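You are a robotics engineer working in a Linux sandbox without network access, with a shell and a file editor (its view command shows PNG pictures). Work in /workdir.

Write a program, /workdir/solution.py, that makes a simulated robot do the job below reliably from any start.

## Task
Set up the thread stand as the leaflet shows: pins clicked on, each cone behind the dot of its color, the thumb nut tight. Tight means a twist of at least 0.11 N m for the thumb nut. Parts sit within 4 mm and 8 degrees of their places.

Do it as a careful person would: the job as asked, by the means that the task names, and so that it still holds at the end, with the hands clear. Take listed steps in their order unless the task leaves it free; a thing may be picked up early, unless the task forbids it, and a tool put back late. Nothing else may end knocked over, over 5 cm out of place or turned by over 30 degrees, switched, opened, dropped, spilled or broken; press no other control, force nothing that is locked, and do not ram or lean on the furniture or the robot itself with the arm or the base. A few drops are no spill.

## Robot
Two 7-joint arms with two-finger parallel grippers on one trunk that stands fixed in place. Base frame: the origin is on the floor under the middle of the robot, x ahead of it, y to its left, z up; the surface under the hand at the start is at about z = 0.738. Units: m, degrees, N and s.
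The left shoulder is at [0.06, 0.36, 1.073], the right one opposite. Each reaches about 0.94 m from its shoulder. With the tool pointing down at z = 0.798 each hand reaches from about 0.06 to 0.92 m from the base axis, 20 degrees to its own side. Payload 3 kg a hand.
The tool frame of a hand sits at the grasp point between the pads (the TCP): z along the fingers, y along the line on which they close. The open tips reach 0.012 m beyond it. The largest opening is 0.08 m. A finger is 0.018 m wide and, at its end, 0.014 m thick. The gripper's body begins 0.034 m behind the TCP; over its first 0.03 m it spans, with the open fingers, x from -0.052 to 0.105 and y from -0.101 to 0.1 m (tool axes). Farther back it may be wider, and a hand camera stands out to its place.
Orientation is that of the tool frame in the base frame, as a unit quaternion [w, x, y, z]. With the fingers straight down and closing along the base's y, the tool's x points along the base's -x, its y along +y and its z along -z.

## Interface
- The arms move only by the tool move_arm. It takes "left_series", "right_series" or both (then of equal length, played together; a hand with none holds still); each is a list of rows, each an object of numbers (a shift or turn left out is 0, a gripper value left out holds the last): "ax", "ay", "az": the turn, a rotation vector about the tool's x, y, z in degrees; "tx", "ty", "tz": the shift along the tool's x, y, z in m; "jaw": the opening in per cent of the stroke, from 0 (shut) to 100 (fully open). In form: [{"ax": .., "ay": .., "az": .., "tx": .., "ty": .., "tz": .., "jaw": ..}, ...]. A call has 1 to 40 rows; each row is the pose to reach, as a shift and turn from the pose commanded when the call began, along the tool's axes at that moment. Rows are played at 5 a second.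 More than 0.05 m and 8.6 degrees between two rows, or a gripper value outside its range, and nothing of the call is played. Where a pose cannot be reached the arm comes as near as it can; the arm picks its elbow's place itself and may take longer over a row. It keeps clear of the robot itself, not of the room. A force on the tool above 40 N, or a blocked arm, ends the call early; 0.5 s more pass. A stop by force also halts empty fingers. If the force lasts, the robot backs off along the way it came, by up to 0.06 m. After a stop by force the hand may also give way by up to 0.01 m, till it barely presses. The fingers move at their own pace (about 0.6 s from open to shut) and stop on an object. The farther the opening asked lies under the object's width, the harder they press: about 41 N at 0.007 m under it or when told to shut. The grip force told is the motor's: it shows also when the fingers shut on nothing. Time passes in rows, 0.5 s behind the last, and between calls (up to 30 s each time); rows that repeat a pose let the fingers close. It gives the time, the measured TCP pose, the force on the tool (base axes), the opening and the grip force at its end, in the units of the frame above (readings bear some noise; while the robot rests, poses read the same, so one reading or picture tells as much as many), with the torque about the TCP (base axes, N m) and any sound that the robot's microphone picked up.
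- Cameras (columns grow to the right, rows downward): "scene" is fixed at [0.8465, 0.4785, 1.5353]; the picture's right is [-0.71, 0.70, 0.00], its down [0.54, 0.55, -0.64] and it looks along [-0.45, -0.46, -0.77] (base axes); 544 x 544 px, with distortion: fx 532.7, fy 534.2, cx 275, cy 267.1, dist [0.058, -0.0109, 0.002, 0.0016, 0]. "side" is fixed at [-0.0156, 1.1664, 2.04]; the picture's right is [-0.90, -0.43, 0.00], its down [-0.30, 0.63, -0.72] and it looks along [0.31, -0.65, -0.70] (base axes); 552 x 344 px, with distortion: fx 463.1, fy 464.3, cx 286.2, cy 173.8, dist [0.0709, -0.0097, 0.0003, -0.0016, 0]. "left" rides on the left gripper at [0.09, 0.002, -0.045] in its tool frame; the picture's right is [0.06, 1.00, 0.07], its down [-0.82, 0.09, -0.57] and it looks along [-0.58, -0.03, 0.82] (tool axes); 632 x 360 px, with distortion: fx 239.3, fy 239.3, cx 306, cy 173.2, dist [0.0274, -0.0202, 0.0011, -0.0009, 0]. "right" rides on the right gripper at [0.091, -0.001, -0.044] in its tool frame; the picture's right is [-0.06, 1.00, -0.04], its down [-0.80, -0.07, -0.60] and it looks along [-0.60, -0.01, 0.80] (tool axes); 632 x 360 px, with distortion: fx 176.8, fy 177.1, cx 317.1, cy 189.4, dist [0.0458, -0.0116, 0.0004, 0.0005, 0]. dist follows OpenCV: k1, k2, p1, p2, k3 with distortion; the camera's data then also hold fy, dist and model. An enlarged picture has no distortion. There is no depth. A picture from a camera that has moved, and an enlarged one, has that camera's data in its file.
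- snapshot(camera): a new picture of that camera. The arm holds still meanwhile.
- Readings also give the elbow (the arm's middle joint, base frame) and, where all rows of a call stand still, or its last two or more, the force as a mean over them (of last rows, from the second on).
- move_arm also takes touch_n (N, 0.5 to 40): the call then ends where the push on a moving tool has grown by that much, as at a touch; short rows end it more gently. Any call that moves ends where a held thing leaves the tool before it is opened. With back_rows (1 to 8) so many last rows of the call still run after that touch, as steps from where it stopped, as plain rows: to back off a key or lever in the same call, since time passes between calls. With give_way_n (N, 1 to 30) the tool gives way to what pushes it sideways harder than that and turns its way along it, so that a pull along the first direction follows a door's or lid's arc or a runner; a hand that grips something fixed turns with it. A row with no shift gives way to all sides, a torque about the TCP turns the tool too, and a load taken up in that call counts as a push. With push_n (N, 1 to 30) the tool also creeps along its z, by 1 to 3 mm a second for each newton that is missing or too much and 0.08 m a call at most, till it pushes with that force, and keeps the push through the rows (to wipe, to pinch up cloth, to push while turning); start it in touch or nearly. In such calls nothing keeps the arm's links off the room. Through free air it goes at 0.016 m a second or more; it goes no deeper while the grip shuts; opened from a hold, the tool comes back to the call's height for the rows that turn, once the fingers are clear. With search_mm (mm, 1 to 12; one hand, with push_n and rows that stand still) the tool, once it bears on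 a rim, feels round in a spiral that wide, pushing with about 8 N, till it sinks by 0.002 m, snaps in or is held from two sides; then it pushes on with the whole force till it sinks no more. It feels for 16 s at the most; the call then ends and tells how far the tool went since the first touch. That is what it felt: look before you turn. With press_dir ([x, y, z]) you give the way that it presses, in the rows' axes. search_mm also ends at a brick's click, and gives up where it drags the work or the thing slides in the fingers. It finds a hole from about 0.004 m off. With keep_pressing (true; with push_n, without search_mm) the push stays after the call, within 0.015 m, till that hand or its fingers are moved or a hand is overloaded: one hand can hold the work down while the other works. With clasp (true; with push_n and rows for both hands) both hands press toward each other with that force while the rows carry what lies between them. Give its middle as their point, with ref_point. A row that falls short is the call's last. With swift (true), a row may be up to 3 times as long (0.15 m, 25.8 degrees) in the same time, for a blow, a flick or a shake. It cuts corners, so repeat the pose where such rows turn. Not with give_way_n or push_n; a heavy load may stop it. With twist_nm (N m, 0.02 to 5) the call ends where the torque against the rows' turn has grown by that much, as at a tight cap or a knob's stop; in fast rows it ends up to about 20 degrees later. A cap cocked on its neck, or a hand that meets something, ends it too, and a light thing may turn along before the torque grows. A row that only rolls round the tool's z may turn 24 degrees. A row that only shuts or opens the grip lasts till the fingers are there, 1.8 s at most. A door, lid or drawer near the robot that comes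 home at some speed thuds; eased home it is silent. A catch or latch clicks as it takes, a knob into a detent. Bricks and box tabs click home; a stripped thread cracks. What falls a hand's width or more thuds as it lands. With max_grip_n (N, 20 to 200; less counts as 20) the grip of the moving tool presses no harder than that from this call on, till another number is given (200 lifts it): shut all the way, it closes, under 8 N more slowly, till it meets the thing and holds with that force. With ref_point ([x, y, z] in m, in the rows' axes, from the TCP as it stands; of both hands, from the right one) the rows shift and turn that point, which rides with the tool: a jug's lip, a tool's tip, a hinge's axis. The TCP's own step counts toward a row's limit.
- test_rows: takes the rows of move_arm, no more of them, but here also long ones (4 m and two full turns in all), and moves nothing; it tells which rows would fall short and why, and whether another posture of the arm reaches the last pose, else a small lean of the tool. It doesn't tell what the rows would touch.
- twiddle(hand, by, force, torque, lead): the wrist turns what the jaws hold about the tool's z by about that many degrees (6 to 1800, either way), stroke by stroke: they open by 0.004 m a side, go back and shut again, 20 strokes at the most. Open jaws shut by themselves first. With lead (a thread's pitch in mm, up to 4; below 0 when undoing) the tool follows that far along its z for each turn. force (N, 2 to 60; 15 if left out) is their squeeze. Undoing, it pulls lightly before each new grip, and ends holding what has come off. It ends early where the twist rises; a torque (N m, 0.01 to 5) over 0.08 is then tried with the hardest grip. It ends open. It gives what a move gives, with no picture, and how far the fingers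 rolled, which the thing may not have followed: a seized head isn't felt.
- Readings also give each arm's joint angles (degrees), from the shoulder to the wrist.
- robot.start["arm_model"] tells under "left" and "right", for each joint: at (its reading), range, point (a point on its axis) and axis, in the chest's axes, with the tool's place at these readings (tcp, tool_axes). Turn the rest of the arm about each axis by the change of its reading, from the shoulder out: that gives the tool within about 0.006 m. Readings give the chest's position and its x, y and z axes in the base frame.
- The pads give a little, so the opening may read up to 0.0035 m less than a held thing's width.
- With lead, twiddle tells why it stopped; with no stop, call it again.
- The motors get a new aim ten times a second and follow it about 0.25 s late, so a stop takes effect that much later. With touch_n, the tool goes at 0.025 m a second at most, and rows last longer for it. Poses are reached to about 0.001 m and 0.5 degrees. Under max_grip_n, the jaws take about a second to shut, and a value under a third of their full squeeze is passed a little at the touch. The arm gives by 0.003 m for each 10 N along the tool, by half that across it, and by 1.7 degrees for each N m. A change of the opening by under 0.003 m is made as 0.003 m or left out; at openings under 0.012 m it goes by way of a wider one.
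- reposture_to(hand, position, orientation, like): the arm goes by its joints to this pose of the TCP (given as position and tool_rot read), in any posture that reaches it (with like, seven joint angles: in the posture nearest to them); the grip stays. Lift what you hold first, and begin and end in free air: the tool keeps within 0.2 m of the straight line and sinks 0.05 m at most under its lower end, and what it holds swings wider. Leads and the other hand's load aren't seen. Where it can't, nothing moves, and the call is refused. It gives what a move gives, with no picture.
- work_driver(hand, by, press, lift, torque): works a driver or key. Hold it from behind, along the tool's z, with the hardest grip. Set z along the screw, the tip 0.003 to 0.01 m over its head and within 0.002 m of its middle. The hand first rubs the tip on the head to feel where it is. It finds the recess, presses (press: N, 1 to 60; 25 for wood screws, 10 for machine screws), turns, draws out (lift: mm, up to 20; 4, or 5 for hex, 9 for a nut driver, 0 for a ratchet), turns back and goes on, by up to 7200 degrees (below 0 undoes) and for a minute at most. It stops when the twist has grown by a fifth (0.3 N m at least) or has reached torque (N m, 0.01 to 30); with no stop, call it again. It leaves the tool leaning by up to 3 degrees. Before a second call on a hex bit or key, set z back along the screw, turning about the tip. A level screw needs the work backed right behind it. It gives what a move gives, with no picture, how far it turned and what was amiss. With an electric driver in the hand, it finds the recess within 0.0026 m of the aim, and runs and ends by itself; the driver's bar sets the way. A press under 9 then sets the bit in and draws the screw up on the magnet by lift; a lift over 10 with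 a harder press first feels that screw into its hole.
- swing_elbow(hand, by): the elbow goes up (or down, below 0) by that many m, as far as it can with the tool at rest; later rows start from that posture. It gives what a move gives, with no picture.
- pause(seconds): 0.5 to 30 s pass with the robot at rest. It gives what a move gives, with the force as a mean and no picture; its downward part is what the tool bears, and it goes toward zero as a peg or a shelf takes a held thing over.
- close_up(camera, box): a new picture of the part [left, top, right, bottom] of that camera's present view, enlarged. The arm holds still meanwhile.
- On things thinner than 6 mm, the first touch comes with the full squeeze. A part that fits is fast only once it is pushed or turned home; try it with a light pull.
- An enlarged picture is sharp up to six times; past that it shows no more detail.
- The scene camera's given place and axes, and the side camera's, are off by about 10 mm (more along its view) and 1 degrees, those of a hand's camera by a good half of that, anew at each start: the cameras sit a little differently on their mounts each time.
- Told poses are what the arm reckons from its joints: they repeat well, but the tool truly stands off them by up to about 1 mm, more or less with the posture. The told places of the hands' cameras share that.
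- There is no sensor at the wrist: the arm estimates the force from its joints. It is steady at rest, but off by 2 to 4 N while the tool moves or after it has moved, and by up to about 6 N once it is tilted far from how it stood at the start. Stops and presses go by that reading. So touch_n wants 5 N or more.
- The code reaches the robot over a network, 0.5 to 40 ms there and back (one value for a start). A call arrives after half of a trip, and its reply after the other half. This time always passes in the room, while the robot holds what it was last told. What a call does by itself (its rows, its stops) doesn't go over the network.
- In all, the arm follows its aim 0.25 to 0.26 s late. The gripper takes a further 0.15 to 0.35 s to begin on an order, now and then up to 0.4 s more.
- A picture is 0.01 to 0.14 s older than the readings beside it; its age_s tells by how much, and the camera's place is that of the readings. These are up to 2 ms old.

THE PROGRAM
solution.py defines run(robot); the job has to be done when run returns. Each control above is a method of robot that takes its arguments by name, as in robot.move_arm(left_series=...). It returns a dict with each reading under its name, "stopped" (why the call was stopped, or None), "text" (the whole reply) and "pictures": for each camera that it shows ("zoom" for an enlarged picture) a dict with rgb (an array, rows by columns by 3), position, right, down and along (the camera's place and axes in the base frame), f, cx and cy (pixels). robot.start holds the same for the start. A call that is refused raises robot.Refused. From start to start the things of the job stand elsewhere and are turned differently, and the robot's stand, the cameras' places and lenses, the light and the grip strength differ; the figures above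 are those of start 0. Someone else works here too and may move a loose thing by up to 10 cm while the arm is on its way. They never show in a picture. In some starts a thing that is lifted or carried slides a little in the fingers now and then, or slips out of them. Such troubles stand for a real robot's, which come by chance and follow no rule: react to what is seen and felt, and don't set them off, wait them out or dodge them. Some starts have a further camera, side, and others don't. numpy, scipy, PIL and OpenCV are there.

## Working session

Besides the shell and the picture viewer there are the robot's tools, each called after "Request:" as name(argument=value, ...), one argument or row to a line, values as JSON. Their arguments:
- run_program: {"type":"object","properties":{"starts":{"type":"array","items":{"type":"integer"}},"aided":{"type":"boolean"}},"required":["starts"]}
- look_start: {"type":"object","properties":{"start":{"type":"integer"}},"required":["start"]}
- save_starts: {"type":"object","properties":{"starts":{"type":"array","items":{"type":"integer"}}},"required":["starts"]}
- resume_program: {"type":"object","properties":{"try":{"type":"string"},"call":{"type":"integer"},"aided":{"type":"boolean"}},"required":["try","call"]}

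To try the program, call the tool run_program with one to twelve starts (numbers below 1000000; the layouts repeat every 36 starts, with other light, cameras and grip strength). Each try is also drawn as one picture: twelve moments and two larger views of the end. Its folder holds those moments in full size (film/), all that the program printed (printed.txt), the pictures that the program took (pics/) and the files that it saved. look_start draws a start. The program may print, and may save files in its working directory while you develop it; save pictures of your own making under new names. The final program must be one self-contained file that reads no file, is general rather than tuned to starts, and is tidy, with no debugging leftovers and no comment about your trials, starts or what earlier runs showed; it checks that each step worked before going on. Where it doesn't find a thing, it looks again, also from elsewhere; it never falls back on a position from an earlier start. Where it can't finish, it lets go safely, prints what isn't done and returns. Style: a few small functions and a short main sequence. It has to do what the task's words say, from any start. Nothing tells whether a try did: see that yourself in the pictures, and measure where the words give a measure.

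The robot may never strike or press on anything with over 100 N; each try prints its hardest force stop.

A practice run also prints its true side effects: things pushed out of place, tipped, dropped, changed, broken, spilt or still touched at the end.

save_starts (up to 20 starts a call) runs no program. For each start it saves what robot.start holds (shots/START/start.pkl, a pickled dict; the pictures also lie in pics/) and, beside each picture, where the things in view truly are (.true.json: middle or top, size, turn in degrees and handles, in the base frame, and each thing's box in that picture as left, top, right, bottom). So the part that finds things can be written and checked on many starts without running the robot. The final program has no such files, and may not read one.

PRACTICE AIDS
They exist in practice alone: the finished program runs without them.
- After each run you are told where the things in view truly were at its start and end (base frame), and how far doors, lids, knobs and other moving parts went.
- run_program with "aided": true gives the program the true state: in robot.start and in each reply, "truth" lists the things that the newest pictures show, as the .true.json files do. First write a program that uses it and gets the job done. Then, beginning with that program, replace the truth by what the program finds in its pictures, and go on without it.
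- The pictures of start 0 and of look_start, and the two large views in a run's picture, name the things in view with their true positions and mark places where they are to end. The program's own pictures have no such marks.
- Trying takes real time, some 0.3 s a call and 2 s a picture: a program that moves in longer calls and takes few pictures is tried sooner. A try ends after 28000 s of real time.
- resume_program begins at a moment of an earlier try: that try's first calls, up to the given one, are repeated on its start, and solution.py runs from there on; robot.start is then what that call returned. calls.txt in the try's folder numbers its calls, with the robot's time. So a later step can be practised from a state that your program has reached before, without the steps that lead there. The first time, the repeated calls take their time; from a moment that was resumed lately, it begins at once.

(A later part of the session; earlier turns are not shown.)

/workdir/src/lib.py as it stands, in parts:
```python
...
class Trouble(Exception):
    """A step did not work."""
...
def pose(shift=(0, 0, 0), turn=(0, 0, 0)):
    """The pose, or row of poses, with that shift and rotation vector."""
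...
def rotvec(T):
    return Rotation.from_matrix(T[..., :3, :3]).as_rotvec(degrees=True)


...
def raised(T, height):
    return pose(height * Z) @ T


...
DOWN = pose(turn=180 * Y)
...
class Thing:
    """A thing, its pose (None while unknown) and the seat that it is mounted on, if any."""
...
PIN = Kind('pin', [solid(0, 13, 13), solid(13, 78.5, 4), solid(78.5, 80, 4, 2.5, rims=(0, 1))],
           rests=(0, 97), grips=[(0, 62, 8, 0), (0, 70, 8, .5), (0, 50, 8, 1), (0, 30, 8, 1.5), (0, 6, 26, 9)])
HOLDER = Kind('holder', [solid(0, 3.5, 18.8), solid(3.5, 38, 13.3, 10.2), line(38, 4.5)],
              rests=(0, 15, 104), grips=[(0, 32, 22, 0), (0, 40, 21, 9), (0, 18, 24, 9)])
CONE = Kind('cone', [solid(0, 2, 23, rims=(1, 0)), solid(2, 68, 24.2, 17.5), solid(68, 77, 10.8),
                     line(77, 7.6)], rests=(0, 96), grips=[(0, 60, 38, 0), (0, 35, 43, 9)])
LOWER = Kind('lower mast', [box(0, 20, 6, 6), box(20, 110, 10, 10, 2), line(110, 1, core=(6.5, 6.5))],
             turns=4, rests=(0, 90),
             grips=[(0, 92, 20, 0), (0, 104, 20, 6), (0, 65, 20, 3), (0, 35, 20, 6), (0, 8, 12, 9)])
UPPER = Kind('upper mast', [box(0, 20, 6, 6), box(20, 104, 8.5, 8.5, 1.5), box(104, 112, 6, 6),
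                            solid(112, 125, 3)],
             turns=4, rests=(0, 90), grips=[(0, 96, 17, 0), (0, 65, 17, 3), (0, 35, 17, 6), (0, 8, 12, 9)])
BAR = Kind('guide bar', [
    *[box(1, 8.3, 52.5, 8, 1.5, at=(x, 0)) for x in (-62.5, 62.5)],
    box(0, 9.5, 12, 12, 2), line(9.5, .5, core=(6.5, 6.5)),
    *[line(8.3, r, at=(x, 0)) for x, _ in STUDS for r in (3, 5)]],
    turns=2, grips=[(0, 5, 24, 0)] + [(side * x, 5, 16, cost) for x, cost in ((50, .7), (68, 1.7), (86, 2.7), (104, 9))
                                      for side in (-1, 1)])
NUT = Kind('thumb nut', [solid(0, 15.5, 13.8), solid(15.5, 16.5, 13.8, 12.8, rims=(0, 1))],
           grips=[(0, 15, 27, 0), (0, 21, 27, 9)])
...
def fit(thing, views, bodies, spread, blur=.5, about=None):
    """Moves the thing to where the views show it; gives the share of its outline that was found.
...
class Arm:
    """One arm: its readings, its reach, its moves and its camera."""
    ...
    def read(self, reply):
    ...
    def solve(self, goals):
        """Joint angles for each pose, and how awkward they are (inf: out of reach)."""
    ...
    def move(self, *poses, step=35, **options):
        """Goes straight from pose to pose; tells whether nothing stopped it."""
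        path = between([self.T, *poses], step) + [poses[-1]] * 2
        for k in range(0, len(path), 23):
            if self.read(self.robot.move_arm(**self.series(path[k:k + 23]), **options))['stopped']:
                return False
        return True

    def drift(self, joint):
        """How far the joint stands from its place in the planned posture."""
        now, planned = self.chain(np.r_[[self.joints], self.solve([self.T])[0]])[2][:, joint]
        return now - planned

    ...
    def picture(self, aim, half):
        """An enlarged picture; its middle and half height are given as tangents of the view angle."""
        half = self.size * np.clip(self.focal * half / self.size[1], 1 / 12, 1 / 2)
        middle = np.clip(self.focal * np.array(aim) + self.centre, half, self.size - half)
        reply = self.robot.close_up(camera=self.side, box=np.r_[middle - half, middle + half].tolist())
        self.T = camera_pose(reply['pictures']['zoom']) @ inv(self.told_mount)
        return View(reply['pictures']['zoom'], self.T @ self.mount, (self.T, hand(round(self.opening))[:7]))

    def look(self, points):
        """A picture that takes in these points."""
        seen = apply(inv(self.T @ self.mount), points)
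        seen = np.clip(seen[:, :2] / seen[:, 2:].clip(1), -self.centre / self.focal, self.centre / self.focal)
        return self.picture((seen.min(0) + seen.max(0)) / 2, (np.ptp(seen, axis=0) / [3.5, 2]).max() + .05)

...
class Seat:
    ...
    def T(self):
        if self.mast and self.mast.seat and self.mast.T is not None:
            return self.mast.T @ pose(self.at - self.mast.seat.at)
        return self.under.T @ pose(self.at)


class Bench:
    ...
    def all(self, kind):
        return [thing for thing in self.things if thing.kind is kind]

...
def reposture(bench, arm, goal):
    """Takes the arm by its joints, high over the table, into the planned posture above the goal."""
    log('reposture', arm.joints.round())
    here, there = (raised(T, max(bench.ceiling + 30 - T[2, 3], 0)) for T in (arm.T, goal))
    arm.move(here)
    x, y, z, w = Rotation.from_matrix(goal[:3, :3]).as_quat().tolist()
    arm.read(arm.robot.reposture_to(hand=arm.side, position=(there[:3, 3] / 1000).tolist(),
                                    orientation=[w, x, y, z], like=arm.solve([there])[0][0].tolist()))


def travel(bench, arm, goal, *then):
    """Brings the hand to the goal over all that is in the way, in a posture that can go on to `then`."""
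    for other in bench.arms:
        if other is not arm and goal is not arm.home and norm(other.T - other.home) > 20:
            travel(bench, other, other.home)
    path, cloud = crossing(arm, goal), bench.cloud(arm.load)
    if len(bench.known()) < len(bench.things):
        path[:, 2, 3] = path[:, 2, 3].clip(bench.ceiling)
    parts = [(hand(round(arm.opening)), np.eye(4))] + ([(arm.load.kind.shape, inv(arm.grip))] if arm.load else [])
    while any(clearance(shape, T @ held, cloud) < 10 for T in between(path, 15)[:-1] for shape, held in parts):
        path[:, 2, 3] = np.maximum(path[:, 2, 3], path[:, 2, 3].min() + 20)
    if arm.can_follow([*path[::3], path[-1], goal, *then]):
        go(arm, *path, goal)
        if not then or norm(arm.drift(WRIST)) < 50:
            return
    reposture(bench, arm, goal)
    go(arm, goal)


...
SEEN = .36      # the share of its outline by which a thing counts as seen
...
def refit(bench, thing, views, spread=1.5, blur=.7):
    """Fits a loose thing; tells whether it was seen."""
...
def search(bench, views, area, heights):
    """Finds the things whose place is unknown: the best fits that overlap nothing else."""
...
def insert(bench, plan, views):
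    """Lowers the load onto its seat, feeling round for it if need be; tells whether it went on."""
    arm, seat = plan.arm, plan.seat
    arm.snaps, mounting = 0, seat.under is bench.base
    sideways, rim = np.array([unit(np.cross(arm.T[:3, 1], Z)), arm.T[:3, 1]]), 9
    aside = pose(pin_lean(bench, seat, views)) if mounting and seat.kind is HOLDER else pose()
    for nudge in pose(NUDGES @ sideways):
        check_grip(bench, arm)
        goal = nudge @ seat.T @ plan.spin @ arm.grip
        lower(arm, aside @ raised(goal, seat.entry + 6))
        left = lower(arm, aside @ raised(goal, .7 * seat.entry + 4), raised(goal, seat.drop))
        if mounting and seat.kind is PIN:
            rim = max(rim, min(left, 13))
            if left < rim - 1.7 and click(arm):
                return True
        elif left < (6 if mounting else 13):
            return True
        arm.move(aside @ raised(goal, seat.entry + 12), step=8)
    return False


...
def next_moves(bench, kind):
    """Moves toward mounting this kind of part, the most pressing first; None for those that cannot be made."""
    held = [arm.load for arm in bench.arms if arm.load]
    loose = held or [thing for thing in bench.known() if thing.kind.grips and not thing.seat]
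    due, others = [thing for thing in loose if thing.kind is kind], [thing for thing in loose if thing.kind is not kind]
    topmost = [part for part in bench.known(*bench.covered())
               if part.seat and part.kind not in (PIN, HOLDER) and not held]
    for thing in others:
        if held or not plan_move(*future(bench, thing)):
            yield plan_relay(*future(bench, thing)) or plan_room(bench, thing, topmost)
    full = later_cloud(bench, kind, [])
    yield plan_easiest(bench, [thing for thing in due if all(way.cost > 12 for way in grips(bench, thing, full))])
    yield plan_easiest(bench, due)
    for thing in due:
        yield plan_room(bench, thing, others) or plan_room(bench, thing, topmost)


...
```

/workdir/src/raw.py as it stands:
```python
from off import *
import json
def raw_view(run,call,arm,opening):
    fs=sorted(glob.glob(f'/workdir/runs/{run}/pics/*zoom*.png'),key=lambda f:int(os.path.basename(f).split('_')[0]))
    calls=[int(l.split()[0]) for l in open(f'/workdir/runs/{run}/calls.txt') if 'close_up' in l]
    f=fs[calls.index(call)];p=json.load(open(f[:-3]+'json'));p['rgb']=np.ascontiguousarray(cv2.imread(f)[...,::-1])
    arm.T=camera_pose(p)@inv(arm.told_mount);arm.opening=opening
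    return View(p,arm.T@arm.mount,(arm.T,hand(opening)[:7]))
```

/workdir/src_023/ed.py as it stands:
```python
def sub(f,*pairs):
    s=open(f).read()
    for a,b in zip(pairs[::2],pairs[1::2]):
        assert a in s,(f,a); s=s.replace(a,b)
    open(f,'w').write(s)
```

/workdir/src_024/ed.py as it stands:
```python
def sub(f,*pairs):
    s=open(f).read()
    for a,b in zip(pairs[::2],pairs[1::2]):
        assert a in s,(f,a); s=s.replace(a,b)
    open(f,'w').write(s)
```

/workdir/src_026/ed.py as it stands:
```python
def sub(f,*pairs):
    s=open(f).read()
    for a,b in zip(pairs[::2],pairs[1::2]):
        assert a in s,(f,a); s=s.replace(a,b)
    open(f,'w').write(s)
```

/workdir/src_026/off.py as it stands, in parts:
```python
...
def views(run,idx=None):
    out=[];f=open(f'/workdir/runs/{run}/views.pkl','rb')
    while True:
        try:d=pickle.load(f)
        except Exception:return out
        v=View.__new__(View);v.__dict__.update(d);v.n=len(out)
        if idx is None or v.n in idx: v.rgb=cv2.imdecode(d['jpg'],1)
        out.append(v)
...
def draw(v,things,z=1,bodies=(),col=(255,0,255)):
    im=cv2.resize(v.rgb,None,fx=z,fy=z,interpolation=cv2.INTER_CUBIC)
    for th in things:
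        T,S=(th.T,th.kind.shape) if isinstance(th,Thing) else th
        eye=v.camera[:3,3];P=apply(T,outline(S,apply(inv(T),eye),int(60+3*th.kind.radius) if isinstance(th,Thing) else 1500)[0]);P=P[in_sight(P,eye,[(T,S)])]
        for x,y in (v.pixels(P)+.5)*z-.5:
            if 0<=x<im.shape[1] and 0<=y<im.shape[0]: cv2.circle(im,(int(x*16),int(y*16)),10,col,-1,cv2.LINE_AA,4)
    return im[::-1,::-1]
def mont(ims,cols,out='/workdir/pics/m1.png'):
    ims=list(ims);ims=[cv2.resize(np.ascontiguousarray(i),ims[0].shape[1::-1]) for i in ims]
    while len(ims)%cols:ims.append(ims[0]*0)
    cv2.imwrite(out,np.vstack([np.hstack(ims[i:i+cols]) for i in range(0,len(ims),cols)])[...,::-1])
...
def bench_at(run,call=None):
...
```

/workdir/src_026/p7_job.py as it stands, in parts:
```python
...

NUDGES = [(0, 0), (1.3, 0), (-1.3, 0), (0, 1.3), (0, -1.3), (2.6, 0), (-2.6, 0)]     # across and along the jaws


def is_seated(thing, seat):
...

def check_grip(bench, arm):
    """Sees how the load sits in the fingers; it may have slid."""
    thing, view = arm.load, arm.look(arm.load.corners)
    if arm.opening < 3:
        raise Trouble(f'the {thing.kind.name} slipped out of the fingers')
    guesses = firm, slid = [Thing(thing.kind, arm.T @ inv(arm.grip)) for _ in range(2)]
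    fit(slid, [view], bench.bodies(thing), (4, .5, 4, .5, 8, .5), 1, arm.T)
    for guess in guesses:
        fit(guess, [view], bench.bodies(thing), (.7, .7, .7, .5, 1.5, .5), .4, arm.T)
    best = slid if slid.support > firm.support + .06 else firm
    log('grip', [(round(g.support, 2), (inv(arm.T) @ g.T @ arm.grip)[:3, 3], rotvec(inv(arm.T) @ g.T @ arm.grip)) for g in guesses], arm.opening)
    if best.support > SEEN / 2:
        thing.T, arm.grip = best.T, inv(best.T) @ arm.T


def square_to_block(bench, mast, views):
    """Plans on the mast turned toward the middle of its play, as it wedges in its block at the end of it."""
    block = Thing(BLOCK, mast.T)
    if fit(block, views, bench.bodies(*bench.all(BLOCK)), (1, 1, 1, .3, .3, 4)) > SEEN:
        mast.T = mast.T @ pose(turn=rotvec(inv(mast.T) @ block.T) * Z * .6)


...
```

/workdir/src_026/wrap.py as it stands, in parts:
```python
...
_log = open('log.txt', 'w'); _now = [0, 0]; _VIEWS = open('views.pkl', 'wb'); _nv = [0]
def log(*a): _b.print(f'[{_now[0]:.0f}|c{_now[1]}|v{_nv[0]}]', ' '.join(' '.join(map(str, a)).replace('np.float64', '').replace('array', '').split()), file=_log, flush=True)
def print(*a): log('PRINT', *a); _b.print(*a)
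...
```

```bash
cd /workdir/src; awk '/v9[4-9]\]|v10[0-4]\]/' ../runs/027_start241/log.txt | cut -c1-190 | head -16; awk '/v16[4-9]\]|v17[0-4]\]/' ../runs/021_start19/log.txt | cut -c1-190 | head -14; cat > a.py <<'E'
from off import *
A=views('027_start241',[96,99]);B=views('021_start19',[166,171]);C=views('022_start18',[89,92])
mont([cv2.resize(draw(v,[]),None,fx=.75,fy=.75) for v in (A[96],B[166],C[89],A[99],B[171],C[92])],3)
E
python a.py
```

```text
[361|c240|v94] sits 0.8 [-0.1 0.6 0.4] [-0. -0. 0.]
[361|c240|v94] PLAN pin [702. 287. 753.] left lean 97 grip [-6.4 0. 61.3] open 19 cost 13 -> ('spot', ([613., 210., 757.]))
[376|c243|v94] joints [ 25. 29. -21. 110. 14. 44. -26.] [ 22. 2. -23. -0. 16. 1. -10.] drift 16
[378|c246|v96] sight 0.63 [ 1.2 -0.3 -1.3] [-1.1 -2. -1. ] over floor -1.6
[382|c247|v96] lower [-0.5 0.6 2. ] [-2.6 0.7 6. ]
[386|c250|v97] grip [((0.4), ([ 0.4, -1.4, 0.6]), ([ 0.1, -0.4, -0.3])), ((0.38), ([-3.4, -1.4, 2.9]), ([ 0.3, -11.3, -0.1]))] 7.0
[390|c252|v97] joints [ 11. 25. -2. 119. 1. 36. -105.] [ 5. -0. -5. -0. 4. 0. -3.] drift 3
[392|c256|v100] grip [((0.31), ([ 0. , 0.7, -0. ]), ([-0.1, -0. , 0.2])), ((0.34), ([-7.1, 1.6, -4.9]), ([-0.2, -0.7, 0.9]))] 7.0
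[395|c257|v100] lower [ 0.2 -0.3 0.2] [-1. -2.2 -0.1]
[397|c258|v100] lower [ 0.2 -0.1 -0.2] [-0.8 -0.3 1.4]
[400|c261|v101] sits 0.71 [ 0.7 -3.6 -0.2] [-0.1 0.9 0.1]
[400|c261|v101] PLAN pin [632. 244. 752.] left lean -60 grip [-10.3 0. 60.6] open 19 cost 9 -> [-99 -18 0]
[413|c265|v101] joints [ 14. 31. -15. 105. 45. 71. 40.] [ 17. 1. -19. -1. 9. 5. -5.] drift 7
[415|c268|v103] sight 0.61 [-0.3 1.3 -0.7] [ 1.7 -0.6 0.2] over floor -2.0
[419|c269|v103] lower [-0.6 0.2 -0.1] [-1.8 -0.5 1.4]
[423|c272|v104] grip [((0.63), ([0.1, 1.4, 0.3]), ([ 0.1, -0.1, -0.4])), ((0.66), ([-0.7, 1.5, 1.7]), ([ 0. , 1.1, -0.6]))] 6.8
[685|c458|v164] sits 0.79 [-0.7 -0.3 -0.3] [0.1 0.1 0. ]
[685|c458|v164] PLAN guide bar [706. 374. 764.] left lean -30 grip [-50. 0. 16.4] open 27 cost 10 -> [ 0. 44. 196.5]
[690|c461|v164] joints [ -15. 36. 3. 92. 29. 66. -126.] [-6. -0. 7. 0. -4. -1. 2.]
[692|c464|v166] sight 0.66 [ 0.1 -1.2 0.9] [-0.2 -0.9 -0.1] over floor 8.7
[696|c465|v166] lower [ 0. -0.1 0.4] [-2. 0.1 0. ]
[700|c468|v167] grip [((0.14), ([0.2, 0.4, 0. ]), ([ 0. , -0.3, 0.2])), ((0.16), ([ 6.3, -0.1, -1.9]), ([ 0.3, -0. , -0.1]))] 15.2
[703|c470|v167] joints [ -18. 11. 3. 101. 27. 81. -120.] [-12. -0. 13. 0. -2. -1. 1.]
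[710|c478|v171] mast 0.69 [ 0.2 -0.6 0.3] [-0.1 -0. 0.3]
[710|c479|v172] grip [((0.13), ([0.4, 0.2, 0.2]), ([ 0.1, -1.5, 0.1])), ((0.16), ([ 4.8, -0.4, -2.6]), ([-0.2, -1. , -0.1]))] 15.2
[713|c480|v172] lower [ 0.8 -0.4 -0.6] [-1.9 -0.4 -0.1]
[716|c481|v172] lower [0.1 0.3 1.3] [-1.1 -0.1 1.9]
[719|c484|v173] sits 0.71 [-0. -0. 1.1] [0.3 0. 0.4]
[719|c484|v173] PLAN thumb nut [465. 211. 759.] left lean -0 grip [ 0. 0. 15.] open 38 cost 4 -> [ 0 44 208]
[725|c487|v173] joints [ -1. -0. 21. 151. 0. 29. -168.] [ 1. -0. -1. 0. -0. 0. -0.]
```

View /workdir/pics/m1.png

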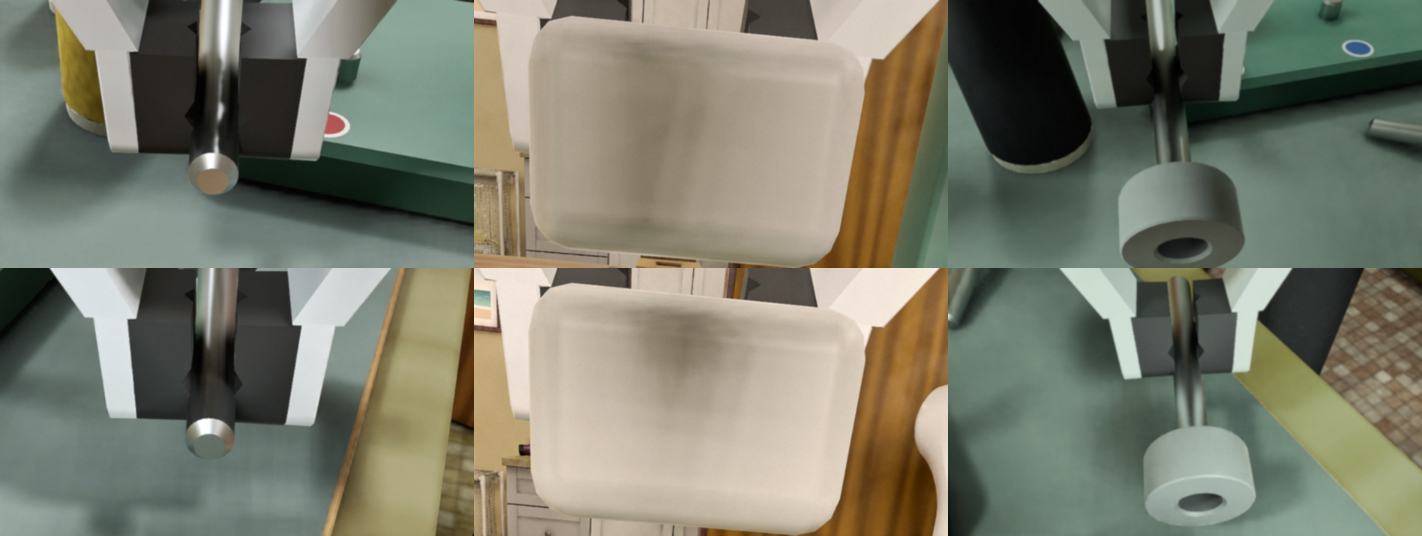

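```bash
cd /workdir/src; python - <<'E'
from ed import sub
s=open('p7_job.py').read()
old=s[s.index('def check_grip'):s.index('def square_to_block')]
open('oldgrip.py','w').write('from off import *\nlog=lambda *a:None\n'+old.replace('def check_grip','def old_grip'))
sub('p7_job.py',old,'''def check_grip(bench, arm):
    """Sees how the load sits in the fingers; it may have slid down or swung between them."""
    thing, bodies = arm.load, bench.bodies(arm.load)
    view = arm.look(np.r_[thing.corners, thing.corners - 12 * Z])
    if arm.opening < 3:
        raise Trouble(f'the {thing.kind.name} slipped out of the fingers')
    best = Thing(thing.kind, arm.T @ inv(arm.grip))
    guesses = [Thing(thing.kind, raised(arm.T @ pose(turn=turn * Y), -fall) @ inv(arm.grip)) for fall, turn in SLIDES]
    for guess in guesses:
        fit(guess, [view], bodies, (4, .5, 4, .5, 8, .5), 1, arm.T)
    for guess in [best, *guesses]:
        if fit(guess, [view], bodies, (.7, .7, .7, .5, 1.5, .5), .4, arm.T) > max(best.support + .06, .5):
            best = guess
    log('grip', [round(g.support, 2) for g in [best, *guesses]], (inv(arm.T) @ best.T @ arm.grip)[:3, 3], rotvec(inv(arm.T) @ best.T @ arm.grip), arm.opening)
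    if best.support > SEEN / 2:
        thing.T, arm.grip = best.T, inv(best.T) @ arm.T


''',"     # across and along the jaws\n","     # across and along the jaws\nSLIDES = [(0, 0), (9, 0), (18, 0), (4, 18), (4, -18)]       # how far a load may have sunk and swung\n")
E
../build.sh wrap.py; cat > g.py <<'E'
from oldgrip import *
cv2.setNumThreads(1);np.set_printoptions(precision=1)
for run in sys.argv[1:]:
    L=open(f'../runs/{run}/log.txt').read().split('\n')
    idx=[int(re.search(r'\|v(\d+)',l)[1])-1 for l in L if '] grip [' in l];V=views(run,idx);n=0
    for l in L:
        if 'PLAN' in l:
            call,name,at,side,lean,g=re.search(r'\|c(\d+)\|.*PLAN ([a-z ]+) \[(.*?)\] (\w+) lean (\S+) grip \[(.*?)\]',l).groups();k=0
        if '] grip [' in l:
            v=V[int(re.search(r'\|v(\d+)',l)[1])-1]
            if k==0:
                b=bench_at(run,int(call));arm=b.arms[side=='right'];th=min([t for t in b.all(NAMES[name]) if t.T is not None],key=lambda t:norm(t.middle-np.array(at.split(),float)));arm.load=th
                G=[pose(np.array(g.split(),float))@pose(turn=s*Z)@DOWN@pose(turn=q*float(lean)*Y) for s in (0,180) for q in (1,-1)]
                G=max(G,key=lambda G:fit(Thing(th.kind,v.own_hand[0]@inv(G)),[v],[],[1]*6));G=[G,G]
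            k+=1;n+=1;arm.T=v.own_hand[0];arm.look=lambda p:v;S=[]
            for i,f in enumerate((old_grip,check_grip)):
                arm.grip=G[i];th.T=arm.T@inv(G[i]);f(b,arm);G[i]=arm.grip;S.append(round(fit(Thing(th.kind,th.T),[v],[],[.05]*6,.4),2))
            d=inv(G[1])[:3,3]-inv(G[0])[:3,3]
            if norm(d)>1: print(run,v.n,name,lean,k,*S,d,flush=True)
    print(run,n,'checked')
E
export OMP_NUM_THREADS=1 OPENBLAS_NUM_THREADS=1; ls ../runs | grep -E '^02[23457]_' | timeout 560 xargs -P 2 -n 3 python g.py > /tmp/g.txt 2>&1; grep -v checked /tmp/g.txt | tail -40; grep -c checked /tmp/g.txt
```

```text
022_start18 92 pin -97 2 0.39 0.3 [ 1.  -0.1 -8.3]
023_start25 242 cone -0 2 0.86 0.94 [-1.2  0.1 -2.7]
023_start25 281 guide bar -15 2 0.59 0.74 [9.9 1.8 7.8]
023_start25 290 thumb nut -0 2 0.73 0.8 [ 1.3  0.1 -1.1]
024_start100 222 cone -30 1 0.74 0.81 [-3.  0. -2.]
024_start100 225 cone -30 2 0.81 0.8 [-3.1  0.1 -1.9]
024_start101 316 lower mast -0 1 0.54 0.9 [ 0.6  0.3 12. ]
024_start101 319 lower mast -0 2 0.6 0.91 [-2.9  0.1  6. ]
024_start101 412 cone -0 2 0.84 0.93 [-2.  -0.1 -2.1]
024_start107 233 lower mast 110 2 0.64 0.72 [-1.9 -0.7  2.9]
025_start110 179 cone -15 1 0.81 0.9 [-3.4 -0.2 -1.1]
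025_start110 182 cone -15 2 0.73 0.85 [ 0.7  0.1 -1.3]
025_start110 206 cone -52 2 0.6 0.66 [4.6 0.  1.8]
37
```

```bash
cd /workdir/src; awk '/v27[6-9]\]|v28[0-5]\]/' ../runs/023_start25/log.txt | grep "grip\|lower\|sits" | cut -c1-170 | head -12; cat > a.py <<'E'
from raw import *
np.set_printoptions(precision=1)
lib.log=lambda *a:print(*[str(x).replace('np.float64','') for x in a])
V=views('022_start18',[89,92]);L=[l for l in open('../runs/022_start18/log.txt') if 'PLAN' in l and 'lean -97' in l][0];print(L)
b=bench_at('022_start18',int(re.search(r'\|c(\d+)',L)[1]));arm=b.arms[0];at=np.array(re.search(r'pin \[(.*?)\]',L)[1].split(),float);arm.load=min(b.all(PIN),key=lambda t:norm(t.middle-at))
arm.grip=pose(np.array(re.search(r'grip \[(.*?)\]',L)[1].split(),float))@DOWN@pose(turn=-97*Y)
for k in (89,92):
    arm.T=V[k].own_hand[0];arm.look=lambda p:V[k];check_grip(b,arm)
run='026_start243';b=bench_at('027_start243');arm=b.arms[1]
pin=min(b.all(PIN),key=lambda t:norm(t.middle-[516,-104,780]))
V=[raw_view(run,c,arm,19) for c in (191,193)];refit(b,pin,V[1:]);refit(b,pin,V,.8,.4)
v=raw_view(run,197,arm,7);arm.load=pin;arm.grip=inv(raised(pin.T,55))@arm.T
for c in (197,203,207):
    v=raw_view(run,c,arm,7);arm.look=lambda p:v;t=time.time();check_grip(b,arm);print(time.time()-t)
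E
python a.py; grep -B6 -A3 "no way" ../runs/027_start243/log.txt | cut -c1-300
```

```text
[1134|c764|v276] lower [-0.2 0.3 -0.6] [ 0.2 -0.1 1.1]
[1138|c767|v277] grip [((0.56), ([0.4, 0.8, 0.4]), ([-0.1, -0.2, 0.2])), ((0.6), ([-1.9, 0.9, 1.4]), ([-0.1, -0.3, 0.3]))] 14.8
[1149|c779|v282] grip [((0.58), ([-0. , 0.1, 0.2]), ([-0.1, 0. , 0. ])), ((0.59), ([-0.6, 0.1, 0.8]), ([-0.1, -0.1, 0. ]))] 14.8
[1152|c780|v282] lower [ 0.3 -0.2 -0.4] [-0.7 -1.5 0. ]
[1155|c781|v282] lower [ 0.1 -0.1 1.3] [-1.1 -1.1 2.2]
[1158|c784|v283] sits 0.77 [-0.2 0.5 1.8] [ 0.5 -0.1 -0.2]
[1158|c784|v283] PLAN thumb nut [ 589. -146. 762.] left lean -0 grip [ 0. 0. 15.] open 38 cost 5 -> [ 0 44 208]
[1179|c796|v285] lower [-0.1 0.4 -0.1] [ 0.3 -1.9 -1.3]
[294|c213|v87] PLAN pin [576. 259. 754.] left lean -97 grip [-5.1 0. 49.4] open 19 cost 15 -> ('spot', ([589., 288., 758.]))

grip [(0.84), (0.38), (0.84), (0.79), (0.2), (0.85)] [-0.2  0.2  4.2] [ -0.1 -15.9   0.5] 80.0
grip [(0.78), (0.78), (0.77), (0.77), (0.34), (0.4)] [ 0.2  0.1 -0.1] [ 0.   0.3 -0.2] 80.0
grip [(0.71), (0.37), (0.43), (0.71), (0.71), (0.33)] [-1.6  1.6 19.4] [ 0.1  1.4 -0. ] 7
0.3782482147216797
grip [(0.75), (0.77), (0.76), (0.44), (0.39), (0.46)] [-0.  -0.2  0.2] [-0.2 -0.1  0. ] 7
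0.3602485656738281
grip [(0.82), (0.82), (0.62), (0.63), (0.45), (0.82)] [-0.1 -0.1  0.2] [-0.1 -2.1  0. ] 7
0.3843269348144531
[377|c247|v96] sight 0.64 [ 0.7 -0.6 -0.5] [-0. -0.3 0.2] over floor -3.6
[382|c248|v96] move_arm STOP stopped in row 17 (left hand): the force on the tool changed by as much as was asked; the commanded pose now lies on the row's line, as far along as the tool go
[382|c248|v96] lower [-0.1 -0.3 3.3] [-0.5 2.8 -0.4]
[386|c251|v97] grip [((0.78), ([ 0.3, 0.5, -0.1]), ([ 0. , 0.4, -0.2])), ((0.8), ([ 0.5, 0.6, -0.3]), ([ 0. , 0.1, -0.3]))] 6.7
[386|c252|v97] short left hand would fall short: row 11, 12, 13, 14, 15, 16 (row 11: joint 5, 6, 7 at its end (1 is at the shoulder); short by 0.017 m and 28.0 degrees; another posture of the arm reaches the last pose)
[386|c252|v97] reposture [ 22. 30. 28. 128. -108. 37. -46.]
[389|c253|v97] PRINT it found no way there; nothing moved; looking again
[389|c253|v97] None
[431|c288|v113] elbow right [-64. -51. 34. 118. 27. 106. -32.] [ 71. 229. -51.] [ 401. -361. 1293.]
[433|c289|v113] swung [-27. -38. 17. 120. 10. 98. -12.]
```

```bash
cd /workdir/src; grep "PLAN guide" ../runs/023_start25/log.txt; sed 's/^            if norm(d)>1: print.*/            if norm(d)>5: mont([draw(v,[Thing(th.kind,arm.T@inv(g))],1.5) for g in G],2);print([vec(inv(g)) for g in G])/' g.py > a.py; python a.py 023_start25
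```

```text
[1111|c752|v274] PLAN guide bar [816. 48. 767.] right lean -15 grip [-49.9 0.1 15.8] open 27 cost 8 -> [ 0. 44. 196.5]
[array([ -44.1,    0.2,   28.3,    0.3, -165.5,    0.2]), array([ -34.2,    1.9,   36.1,   -1.1, -144.9,    0.8])]
023_start25 35 checked
```

View /workdir/pics/m1.png

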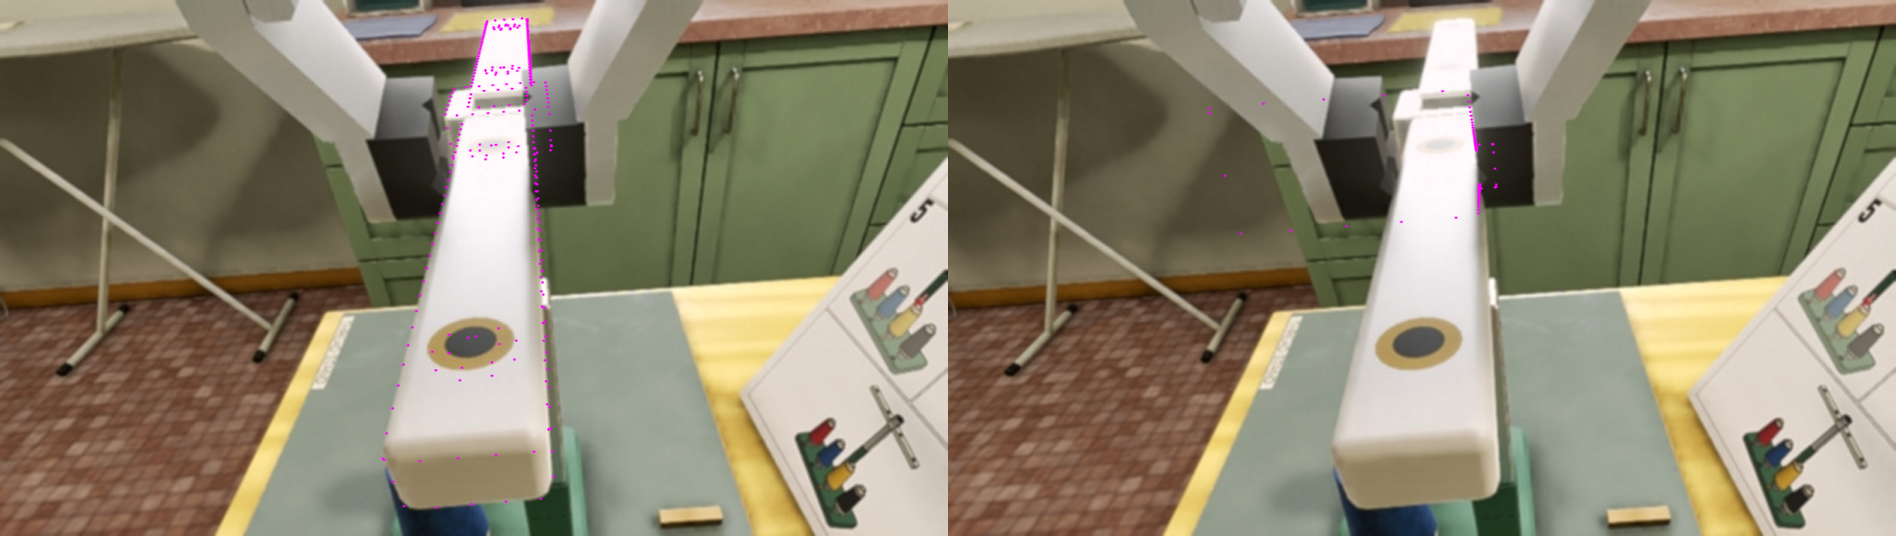

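```bash
cd /workdir/src; python - <<'E'
from ed import sub
s=open('p7_job.py').read()
old=s[s.index('def check_grip'):s.index('def square_to_block')]
sub('p7_job.py',old,'''def check_grip(bench, arm):
    """Sees how the load sits in the fingers; it may have slid down or swung between them."""
    thing, bodies, snug = arm.load, bench.bodies(arm.load), (.7, .7, .7, .5, 1.5, .5)
    view = arm.look(np.r_[thing.corners, thing.corners - 12 * Z])
    if arm.opening < 3:
        raise Trouble(f'the {thing.kind.name} slipped out of the fingers')
    best = Thing(thing.kind, arm.T @ inv(arm.grip))
    fit(best, [view], bodies, snug, .4, arm.T)
    for sunk, swung, margin in SLIDES:
        guess = Thing(thing.kind, raised(arm.T @ pose(turn=swung * Y), -sunk) @ inv(arm.grip))
        fit(guess, [view], bodies, (4, .5, 4, .5, 8, .5), 1, arm.T)
        if fit(guess, [view], bodies, snug, .4, arm.T) > max(best.support + margin, .5):
            best = guess
    log('grip', [round(best.support, 2)], (inv(arm.T) @ best.T @ arm.grip)[:3, 3], rotvec(inv(arm.T) @ best.T @ arm.grip), arm.opening)
    if best.support > SEEN / 2:
        thing.T, arm.grip = best.T, inv(best.T) @ arm.T


''',"SLIDES = [(0, 0), (9, 0), (18, 0), (4, 18), (4, -18)]       # how far a load may have sunk and swung\n",
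"# How far a load may have sunk and swung in the fingers, and how much better it must then fit the picture.\nSLIDES = [(0, 0, .06), (9, 0, .1), (18, 0, .15), (4, 18, .25), (4, -18, .25)]\n")
E
grep -h -B2 -A2 "reposture \[" ../runs/02[3457]*/log.txt | grep "short\|reposture\|joints\|PRINT" | sed 's/would fall short: row[ 0-9,]*//; s/(1 is at the shoulder)//' | cut -c1-190 | tail -42
```

```text
[186|c139|v66] reposture [-55. 40. 64. 140. 20. -17. 112.]
[195|c142|v66] joints [ 15. 17. -5. 128. 109. 20. 51.] [ 11. -0. -12. 0. 0. 3. 2.] drift 3
[336|c228|v90] reposture [-16. 38. 32. 126. -49. -32. 2.]
[338|c229|v90] PRINT it found no way there; nothing moved; looking again
[398|c274|v104] short left hand (row 12: joint 5, 7 at its end ; short by 0.002 m and 5.0 degrees; another posture of the arm reaches the last pose)
[398|c274|v104] reposture [ 42. 25. -10. 129. -60. 39. -44.]
[406|c277|v104] joints [ 29. 20. -9. 122. 122. 34. -141.] [ 10. 0. -11. 1. 1. 3. 2.] drift 4
[409|c287|v118] short left hand (row 13: joint 5, 7 at its end ; short by 0.011 m and 32.0 degrees; another posture of the arm reaches the last pose)
[409|c287|v118] reposture [ 27. 35. 21. 112. -69. 52. -49.]
[417|c290|v118] joints [ 19. 33. 23. 103. 106. 20. -134.] [ 10. -3. -13. 1. 3. 6. 3.] drift 4
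[300|c202|v83] short left hand (row 11: joint 5, 7 at its end ; short by 0.015 m and 23.0 degrees; another posture of the arm reaches the last pose)
[300|c202|v83] reposture [ 50. 26. -7. 128. -90. 24. -46.]
[308|c205|v83] joints [ 10. 30. 21. 110. 99. 29. -134.] [ 14. -4. -16. 0. 5. 7. 1.] drift 2
[407|c282|v121] short left hand (row 11: joint 5, 7 at its end ; short by 0.013 m and 18.0 degrees; another posture of the arm reaches the last pose)
[407|c282|v121] reposture [ 16. 28. 30. 130. -100. 39. -46.]
[416|c285|v121] joints [ 7. 31. 20. 107. 79. 42. -127.] [ 7. -2. -8. -0. 4. 3. -1.] drift 2
[501|c336|v135] short left hand (row 11: joint 5, 7 at its end ; short by 0.022 m and 25.0 degrees; another posture of the arm reaches the last pose)
[501|c336|v135] reposture [ 12. 30. 34. 130. -100. 40. -48.]
[509|c339|v135] joints [ 4. 31. 21. 107. 90. 33. -129.] [ 11. -3. -13. -0. 5. 6. -0.] drift 1
[513|c379|v169] reposture [-15. 56. 58. 114. -13. -12. -46.]
[515|c380|v169] PRINT it found no way there; nothing moved; looking again
[894|c579|v204] reposture [-21. 34. 48. 120. -6. -11. -28.]
[900|c582|v204] joints [ -8. 30. 44. 108. 82. -4. -106.] [ 11. -5. -11. -6. 31. 6. -25.] drift 38
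[460|c319|v128] reposture [ -5. 41. 34. 125. -32. -31. -9.]
[462|c320|v128] PRINT it found no way there; nothing moved; looking again
[416|c285|v105] reposture [ 62. 46. -20. 101. 50. -17. -20.]
[424|c288|v105] joints [ 35. 38. -4. 94. -107. 10. 117.] [-38. -14. 50. -7. -53. 26. 24.] drift 37
[181|c136|v66] reposture [-56. 45. 66. 139. 26. -20. 105.]
[191|c139|v66] joints [ 11. 19. -1. 127. 114. 20. 46.] [ 16. -1. -17. 1. -0. 4. 4.] drift 6
[386|c252|v97] short left hand (row 11: joint 5, 6, 7 at its end ; short by 0.017 m and 28.0 degrees; another posture of the arm reaches the last pose)
[386|c252|v97] reposture [ 22. 30. 28. 128. -108. 37. -46.]
[389|c253|v97] PRINT it found no way there; nothing moved; looking again
```

```bash
cd /workdir/src; python - <<'E'
from ed import sub
sub('p7_job.py',"arm.move(aside @ raised(goal, seat.entry + 12), step=8)","arm.move(aside @ raised(goal, max(seat.entry, left) + 12), step=8)",
"""    for thing in others:
        if held or""","""    for thing in held or others:
        if held or""",
'''    """Moves toward mounting this kind of part, the most pressing first; None for those that cannot be made."""
''','''    """Moves toward mounting this kind of part, the most pressing first; None for those that cannot be made.

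    What is still held after a mishap is set down for a fresh grip; what would get shut in later is moved now.
    """
''')
s=open('p4_bench.py').read()
sub('p4_bench.py',s[s.index("    x, y, z, w = Rotation"):s.index("\n\ndef travel")],'''    try:
        arm.take_posture(there)
    except arm.robot.Refused:
        log('via home')
        arm.take_posture(arm.home)
        arm.take_posture(there)
''')
sub('p3_arm.py',"    def drift(self, joint):",'''    def take_posture(self, goal):
        x, y, z, w = Rotation.from_matrix(goal[:3, :3]).as_quat().tolist()
        self.read(self.robot.reposture_to(hand=self.side, position=(goal[:3, 3] / 1000).tolist(),
                                          orientation=[w, x, y, z], like=self.solve([goal])[0][0].tolist()))

    def drift(self, joint):''')
E
cat > balk.py <<'E'


# ---- development only: refuses some repostures and fails some insertions
import os as _os
_S = int(_os.getcwd().split('start')[-1])
_fail = [[PIN, LOWER, NUT], [HOLDER, UPPER, 'lean'], [CONE, BAR, 'lean']][_S % 3]
_insert = insert
def insert(bench, plan, views):
    key = 'lean' if plan.grip[2, 2] > -.7 else plan.thing.kind
    if plan.seat.under is bench.base and key in _fail:
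        _fail.remove(key); return False
    return _insert(bench, plan, views)
_tp = Arm.take_posture; _n = [0]
def _take_posture(s, goal):
    _n[0] += 1
    if _n[0] % 3 == 1: s.robot.reposture_to(hand=s.side, position=[3, 0, 1], orientation=[0, 0, 1, 0])
    _tp(s, goal)
Arm.take_posture = _take_posture
E
../build.sh wrap.py balk.py; sed -n '/^def reposture/,/^def travel/p' lib.py
```

```text
def reposture(bench, arm, goal):
    """Takes the arm by its joints, high over the table, into the planned posture above the goal."""
    log('reposture', arm.joints.round())
    here, there = (raised(T, max(bench.ceiling + 30 - T[2, 3], 0)) for T in (arm.T, goal))
    arm.move(here)
    try:
        arm.take_posture(there)
    except arm.robot.Refused:
        log('via home')
        arm.take_posture(arm.home)
        arm.take_posture(there)


def travel(bench, arm, goal, *then):
```

Request:
run_program(
  starts=[135,133,137,129],
  aided=true,
)

```text
start 135: the program ran to its end; ended at 1206 s after 763 calls; force stops 0; side effects: none; picture: runs/028_start135/film.png
truly, at the start (base frame, m): thread stand base middle [0.607, -0.012, 0.762], turned -54.0 degrees; cone holder middle [0.505, -0.149, 0.759], turned -30.0 degrees; red thread cone middle [0.435, 0.172, 0.781], turned 52.0 degrees; cone holder middle [0.688, -0.217, 0.761], turned -147.0 degrees; blue thread cone middle [0.542, 0.243, 0.781], turned 10.0 degrees; cone holder middle [0.926, -0.185, 0.761], turned -123.0 degrees; yellow thread cone middle [0.355, 0.186, 0.781], turned 97.0 degrees; cone holder middle [0.719, -0.319, 0.761], turned -16.0 degrees; black thread cone middle [0.429, 0.258, 0.781], turned -54.0 degrees; lower mast middle [0.844, -0.089, 0.798], turned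 137.0 degrees; upper mast middle [0.892, -0.153, 0.806], turned 127.0 degrees; thread guide bar middle [0.724, 0.071, 0.755], turned 122.0 degrees; spool pin middle [0.399, 0.062, 0.752], turned 161.0 degrees; spool pin middle [0.509, -0.066, 0.752], turned 6.0 degrees; spool pin middle [0.516, -0.104, 0.782], turned -34.0 degrees; spool pin middle [0.601, -0.155, 0.782], turned 155.0 degrees
truly, at the end (base frame, m): thread stand base middle [0.607, -0.012, 0.762], turned -54.0 degrees; cone holder middle [0.533, 0.058, 0.792], turned -73.0 degrees; red thread cone middle [0.534, 0.057, 0.816], turned -8.0 degrees; cone holder middle [0.573, 0.005, 0.793], turned -101.0 degrees; blue thread cone middle [0.573, 0.005, 0.816], turned -125.0 degrees; cone holder middle [0.651, -0.102, 0.793], turned 163.0 degrees; yellow thread cone middle [0.611, -0.048, 0.816], turned 52.0 degrees; cone holder middle [0.612, -0.048, 0.793], turned -2.0 degrees; black thread cone middle [0.501, 0.136, 0.781], turned -98.0 degrees; lower mast middle [0.844, -0.089, 0.798], turned 137.0 degrees; upper mast middle [0.892, -0.153, 0.806], turned 127.0 degrees; thread guide bar middle [0.724, 0.071, 0.755], turned 122.0 degrees; spool pin middle [0.534, 0.058, 0.801], turned 107.0 degrees; spool pin middle [0.651, -0.102, 0.801], turned -39.0 degrees; spool pin middle [0.612, -0.049, 0.801], turned 133.0 degrees; spool pin middle [0.573, 0.005, 0.801], turned -145.0 degrees
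the pin does not go on; looking again
the cone did not come up; looking again
the right hand was stopped on its way; looking again
the cone did not come up; looking again
Giving up: too many troubles
Not done: cone not mounted
Not done: lower mast not mounted
Not done: upper mast not mounted
Not done: guide bar not mounted
Not done: thumb nut not mounted
Not done: the thumb nut is not tight

start 133: the program ran to its end; ended at 1569 s after 933 calls; force stops 0; side effects: none; picture: runs/028_start133/film.png
truly, at the start (base frame, m): thread stand base middle [0.713, 0.127, 0.763], turned -128.0 degrees; cone holder middle [0.469, -0.052, 0.762], turned 101.0 degrees; red thread cone middle [0.917, 0.358, 0.781], turned -23.0 degrees; cone holder middle [0.51, -0.149, 0.762], turned 53.0 degrees; blue thread cone middle [0.823, 0.413, 0.781], turned -116.0 degrees; cone holder middle [0.587, -0.041, 0.762], turned 162.0 degrees; yellow thread cone middle [0.801, 0.28, 0.781], turned -126.0 degrees; cone holder middle [0.615, -0.087, 0.762], turned 108.0 degrees; black thread cone middle [0.891, 0.266, 0.781], turned 47.0 degrees; lower mast middle [0.663, -0.132, 0.799], turned 150.0 degrees; upper mast middle [0.613, -0.194, 0.807], turned -45.0 degrees; thread guide bar middle [0.816, 0.047, 0.756], turned 47.0 degrees; spool pin middle [0.703, 0.287, 0.752], turned 155.0 degrees; spool pin middle [0.655, 0.256, 0.752], turned 143.0 degrees; spool pin middle [0.58, 0.127, 0.752], turned -44.0 degrees; spool pin middle [0.537, 0.088, 0.752], turned 129.0 degrees
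truly, at the end (base frame, m): thread stand base middle [0.713, 0.127, 0.763], turned -128.0 degrees; cone holder middle [0.678, 0.112, 0.793], turned -108.0 degrees; red thread cone middle [0.76, 0.214, 0.817], turned -127.0 degrees; cone holder middle [0.719, 0.164, 0.793], turned 81.0 degrees; blue thread cone middle [0.718, 0.164, 0.817], turned -162.0 degrees; cone holder middle [0.638, 0.06, 0.793], turned -124.0 degrees; yellow thread cone middle [0.678, 0.112, 0.816], turned 143.0 degrees; cone holder middle [0.76, 0.215, 0.793], turned 154.0 degrees; black thread cone middle [0.637, 0.06, 0.816], turned 90.0 degrees; lower mast middle [0.748, 0.099, 0.818], turned -132.0 degrees; upper mast middle [0.748, 0.099, 0.916], turned 49.0 degrees; thread guide bar middle [0.747, 0.099, 0.963], turned 49.0 degrees; spool pin middle [0.719, 0.163, 0.801], turned 131.0 degrees; spool pin middle [0.637, 0.06, 0.801], turned -140.0 degrees; spool pin middle [0.761, 0.215, 0.802], turned 144.0 degrees; spool pin middle [0.679, 0.112, 0.801], turned 113.0 degrees
the pin does not go on; looking again
the holder does not go on; looking again
the cone has been moved; looking again
the upper mast does not go on; looking again

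start 137: the program ran to its end; ended at 1648 s after 1005 calls; force stops 0; side effects: none; picture: runs/028_start137/film.png
truly, at the start (base frame, m): thread stand base middle [0.64, -0.056, 0.757], turned -131.0 degrees; cone holder middle [0.451, -0.149, 0.756], turned -116.0 degrees; red thread cone middle [0.722, 0.112, 0.776], turned -151.0 degrees; cone holder middle [0.364, -0.128, 0.756], turned -83.0 degrees; blue thread cone middle [0.824, 0.06, 0.776], turned 24.0 degrees; cone holder middle [0.426, -0.287, 0.756], turned 165.0 degrees; yellow thread cone middle [0.785, 0.222, 0.776], turned -106.0 degrees; cone holder middle [0.336, -0.222, 0.756], turned 18.0 degrees; black thread cone middle [0.845, 0.172, 0.776], turned -18.0 degrees; lower mast middle [0.593, -0.305, 0.793], turned -131.0 degrees; upper mast middle [0.541, -0.365, 0.801], turned -131.0 degrees; thread guide bar middle [0.739, -0.141, 0.75], turned -131.0 degrees; spool pin middle [0.668, 0.153, 0.746], turned 21.0 degrees; spool pin middle [0.585, 0.04, 0.746], turned -19.0 degrees; spool pin middle [0.508, -0.018, 0.746], turned 144.0 degrees; spool pin middle [0.451, -0.093, 0.746], turned -106.0 degrees
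truly, at the end (base frame, m): thread stand base middle [0.641, -0.056, 0.757], turned -131.0 degrees; cone holder middle [0.691, 0.031, 0.787], turned 112.0 degrees; red thread cone middle [0.691, 0.032, 0.811], turned -85.0 degrees; cone holder middle [0.648, -0.019, 0.787], turned 157.0 degrees; blue thread cone middle [0.648, -0.02, 0.811], turned -35.0 degrees; cone holder middle [0.605, -0.069, 0.787], turned -135.0 degrees; yellow thread cone middle [0.606, -0.07, 0.811], turned -33.0 degrees; cone holder middle [0.562, -0.119, 0.787], turned 33.0 degrees; black thread cone middle [0.562, -0.119, 0.811], turned -3.0 degrees; lower mast middle [0.674, -0.085, 0.812], turned -42.0 degrees; upper mast middle [0.674, -0.085, 0.91], turned 52.0 degrees; thread guide bar middle [0.674, -0.085, 0.957], turned -132.0 degrees; spool pin middle [0.606, -0.07, 0.795], turned -62.0 degrees; spool pin middle [0.648, -0.019, 0.795], turned 83.0 degrees; spool pin middle [0.562, -0.12, 0.795], turned -71.0 degrees; spool pin middle [0.691, 0.031, 0.795], turned 110.0 degrees
the pin does not go on; looking again
the cone does not go on; looking again
the left hand was stopped on its way; looking again
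the guide bar does not go on; looking again

start 129: the program ran to its end; ended at 1435 s after 880 calls; force stops 0; side effects: none; picture: runs/028_start129/film.png
truly, at the start (base frame, m): thread stand base middle [0.686, -0.047, 0.776], turned 57.0 degrees; cone holder middle [0.54, -0.292, 0.775], turned 179.0 degrees; red thread cone middle [0.835, 0.291, 0.794], turned 32.0 degrees; cone holder middle [0.416, -0.141, 0.775], turned -105.0 degrees; blue thread cone middle [0.809, 0.163, 0.794], turned 145.0 degrees; cone holder middle [0.53, -0.091, 0.775], turned 71.0 degrees; yellow thread cone middle [0.884, 0.212, 0.794], turned -24.0 degrees; cone holder middle [0.43, -0.216, 0.775], turned -21.0 degrees; black thread cone middle [0.889, 0.117, 0.794], turned -84.0 degrees; lower mast middle [0.672, -0.257, 0.812], turned 62.0 degrees; upper mast middle [0.622, -0.32, 0.82], turned 132.0 degrees; thread guide bar middle [0.8, -0.085, 0.769], turned 56.0 degrees; spool pin middle [0.704, 0.174, 0.765], turned 136.0 degrees; spool pin middle [0.642, 0.117, 0.796], turned 62.0 degrees; spool pin middle [0.624, 0.055, 0.765], turned -2.0 degrees; spool pin middle [0.555, -0.034, 0.796], turned -123.0 degrees
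truly, at the end (base frame, m): thread stand base middle [0.686, -0.047, 0.776], turned 57.0 degrees; cone holder middle [0.683, -0.085, 0.806], turned -166.0 degrees; red thread cone middle [0.646, -0.139, 0.829], turned -134.0 degrees; cone holder middle [0.72, -0.03, 0.806], turned 15.0 degrees; blue thread cone middle [0.684, -0.084, 0.829], turned -4.0 degrees; cone holder middle [0.647, -0.14, 0.806], turned 25.0 degrees; yellow thread cone middle [0.72, -0.03, 0.83], turned 21.0 degrees; cone holder middle [0.757, 0.025, 0.806], turned 144.0 degrees; black thread cone middle [0.756, 0.025, 0.829], turned -159.0 degrees; lower mast middle [0.65, -0.023, 0.831], turned -38.0 degrees; upper mast middle [0.65, -0.023, 0.929], turned -124.0 degrees; thread guide bar middle [0.65, -0.023, 0.976], turned 54.0 degrees; spool pin middle [0.756, 0.025, 0.814], turned 103.0 degrees; spool pin middle [0.72, -0.03, 0.814], turned 30.0 degrees; spool pin middle [0.683, -0.085, 0.814], turned 157.0 degrees; spool pin middle [0.647, -0.14, 0.814], turned -41.0 degrees
the pin does not go on; looking again
the lower mast does not go on; looking again
the thumb nut does not go on; looking again
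```

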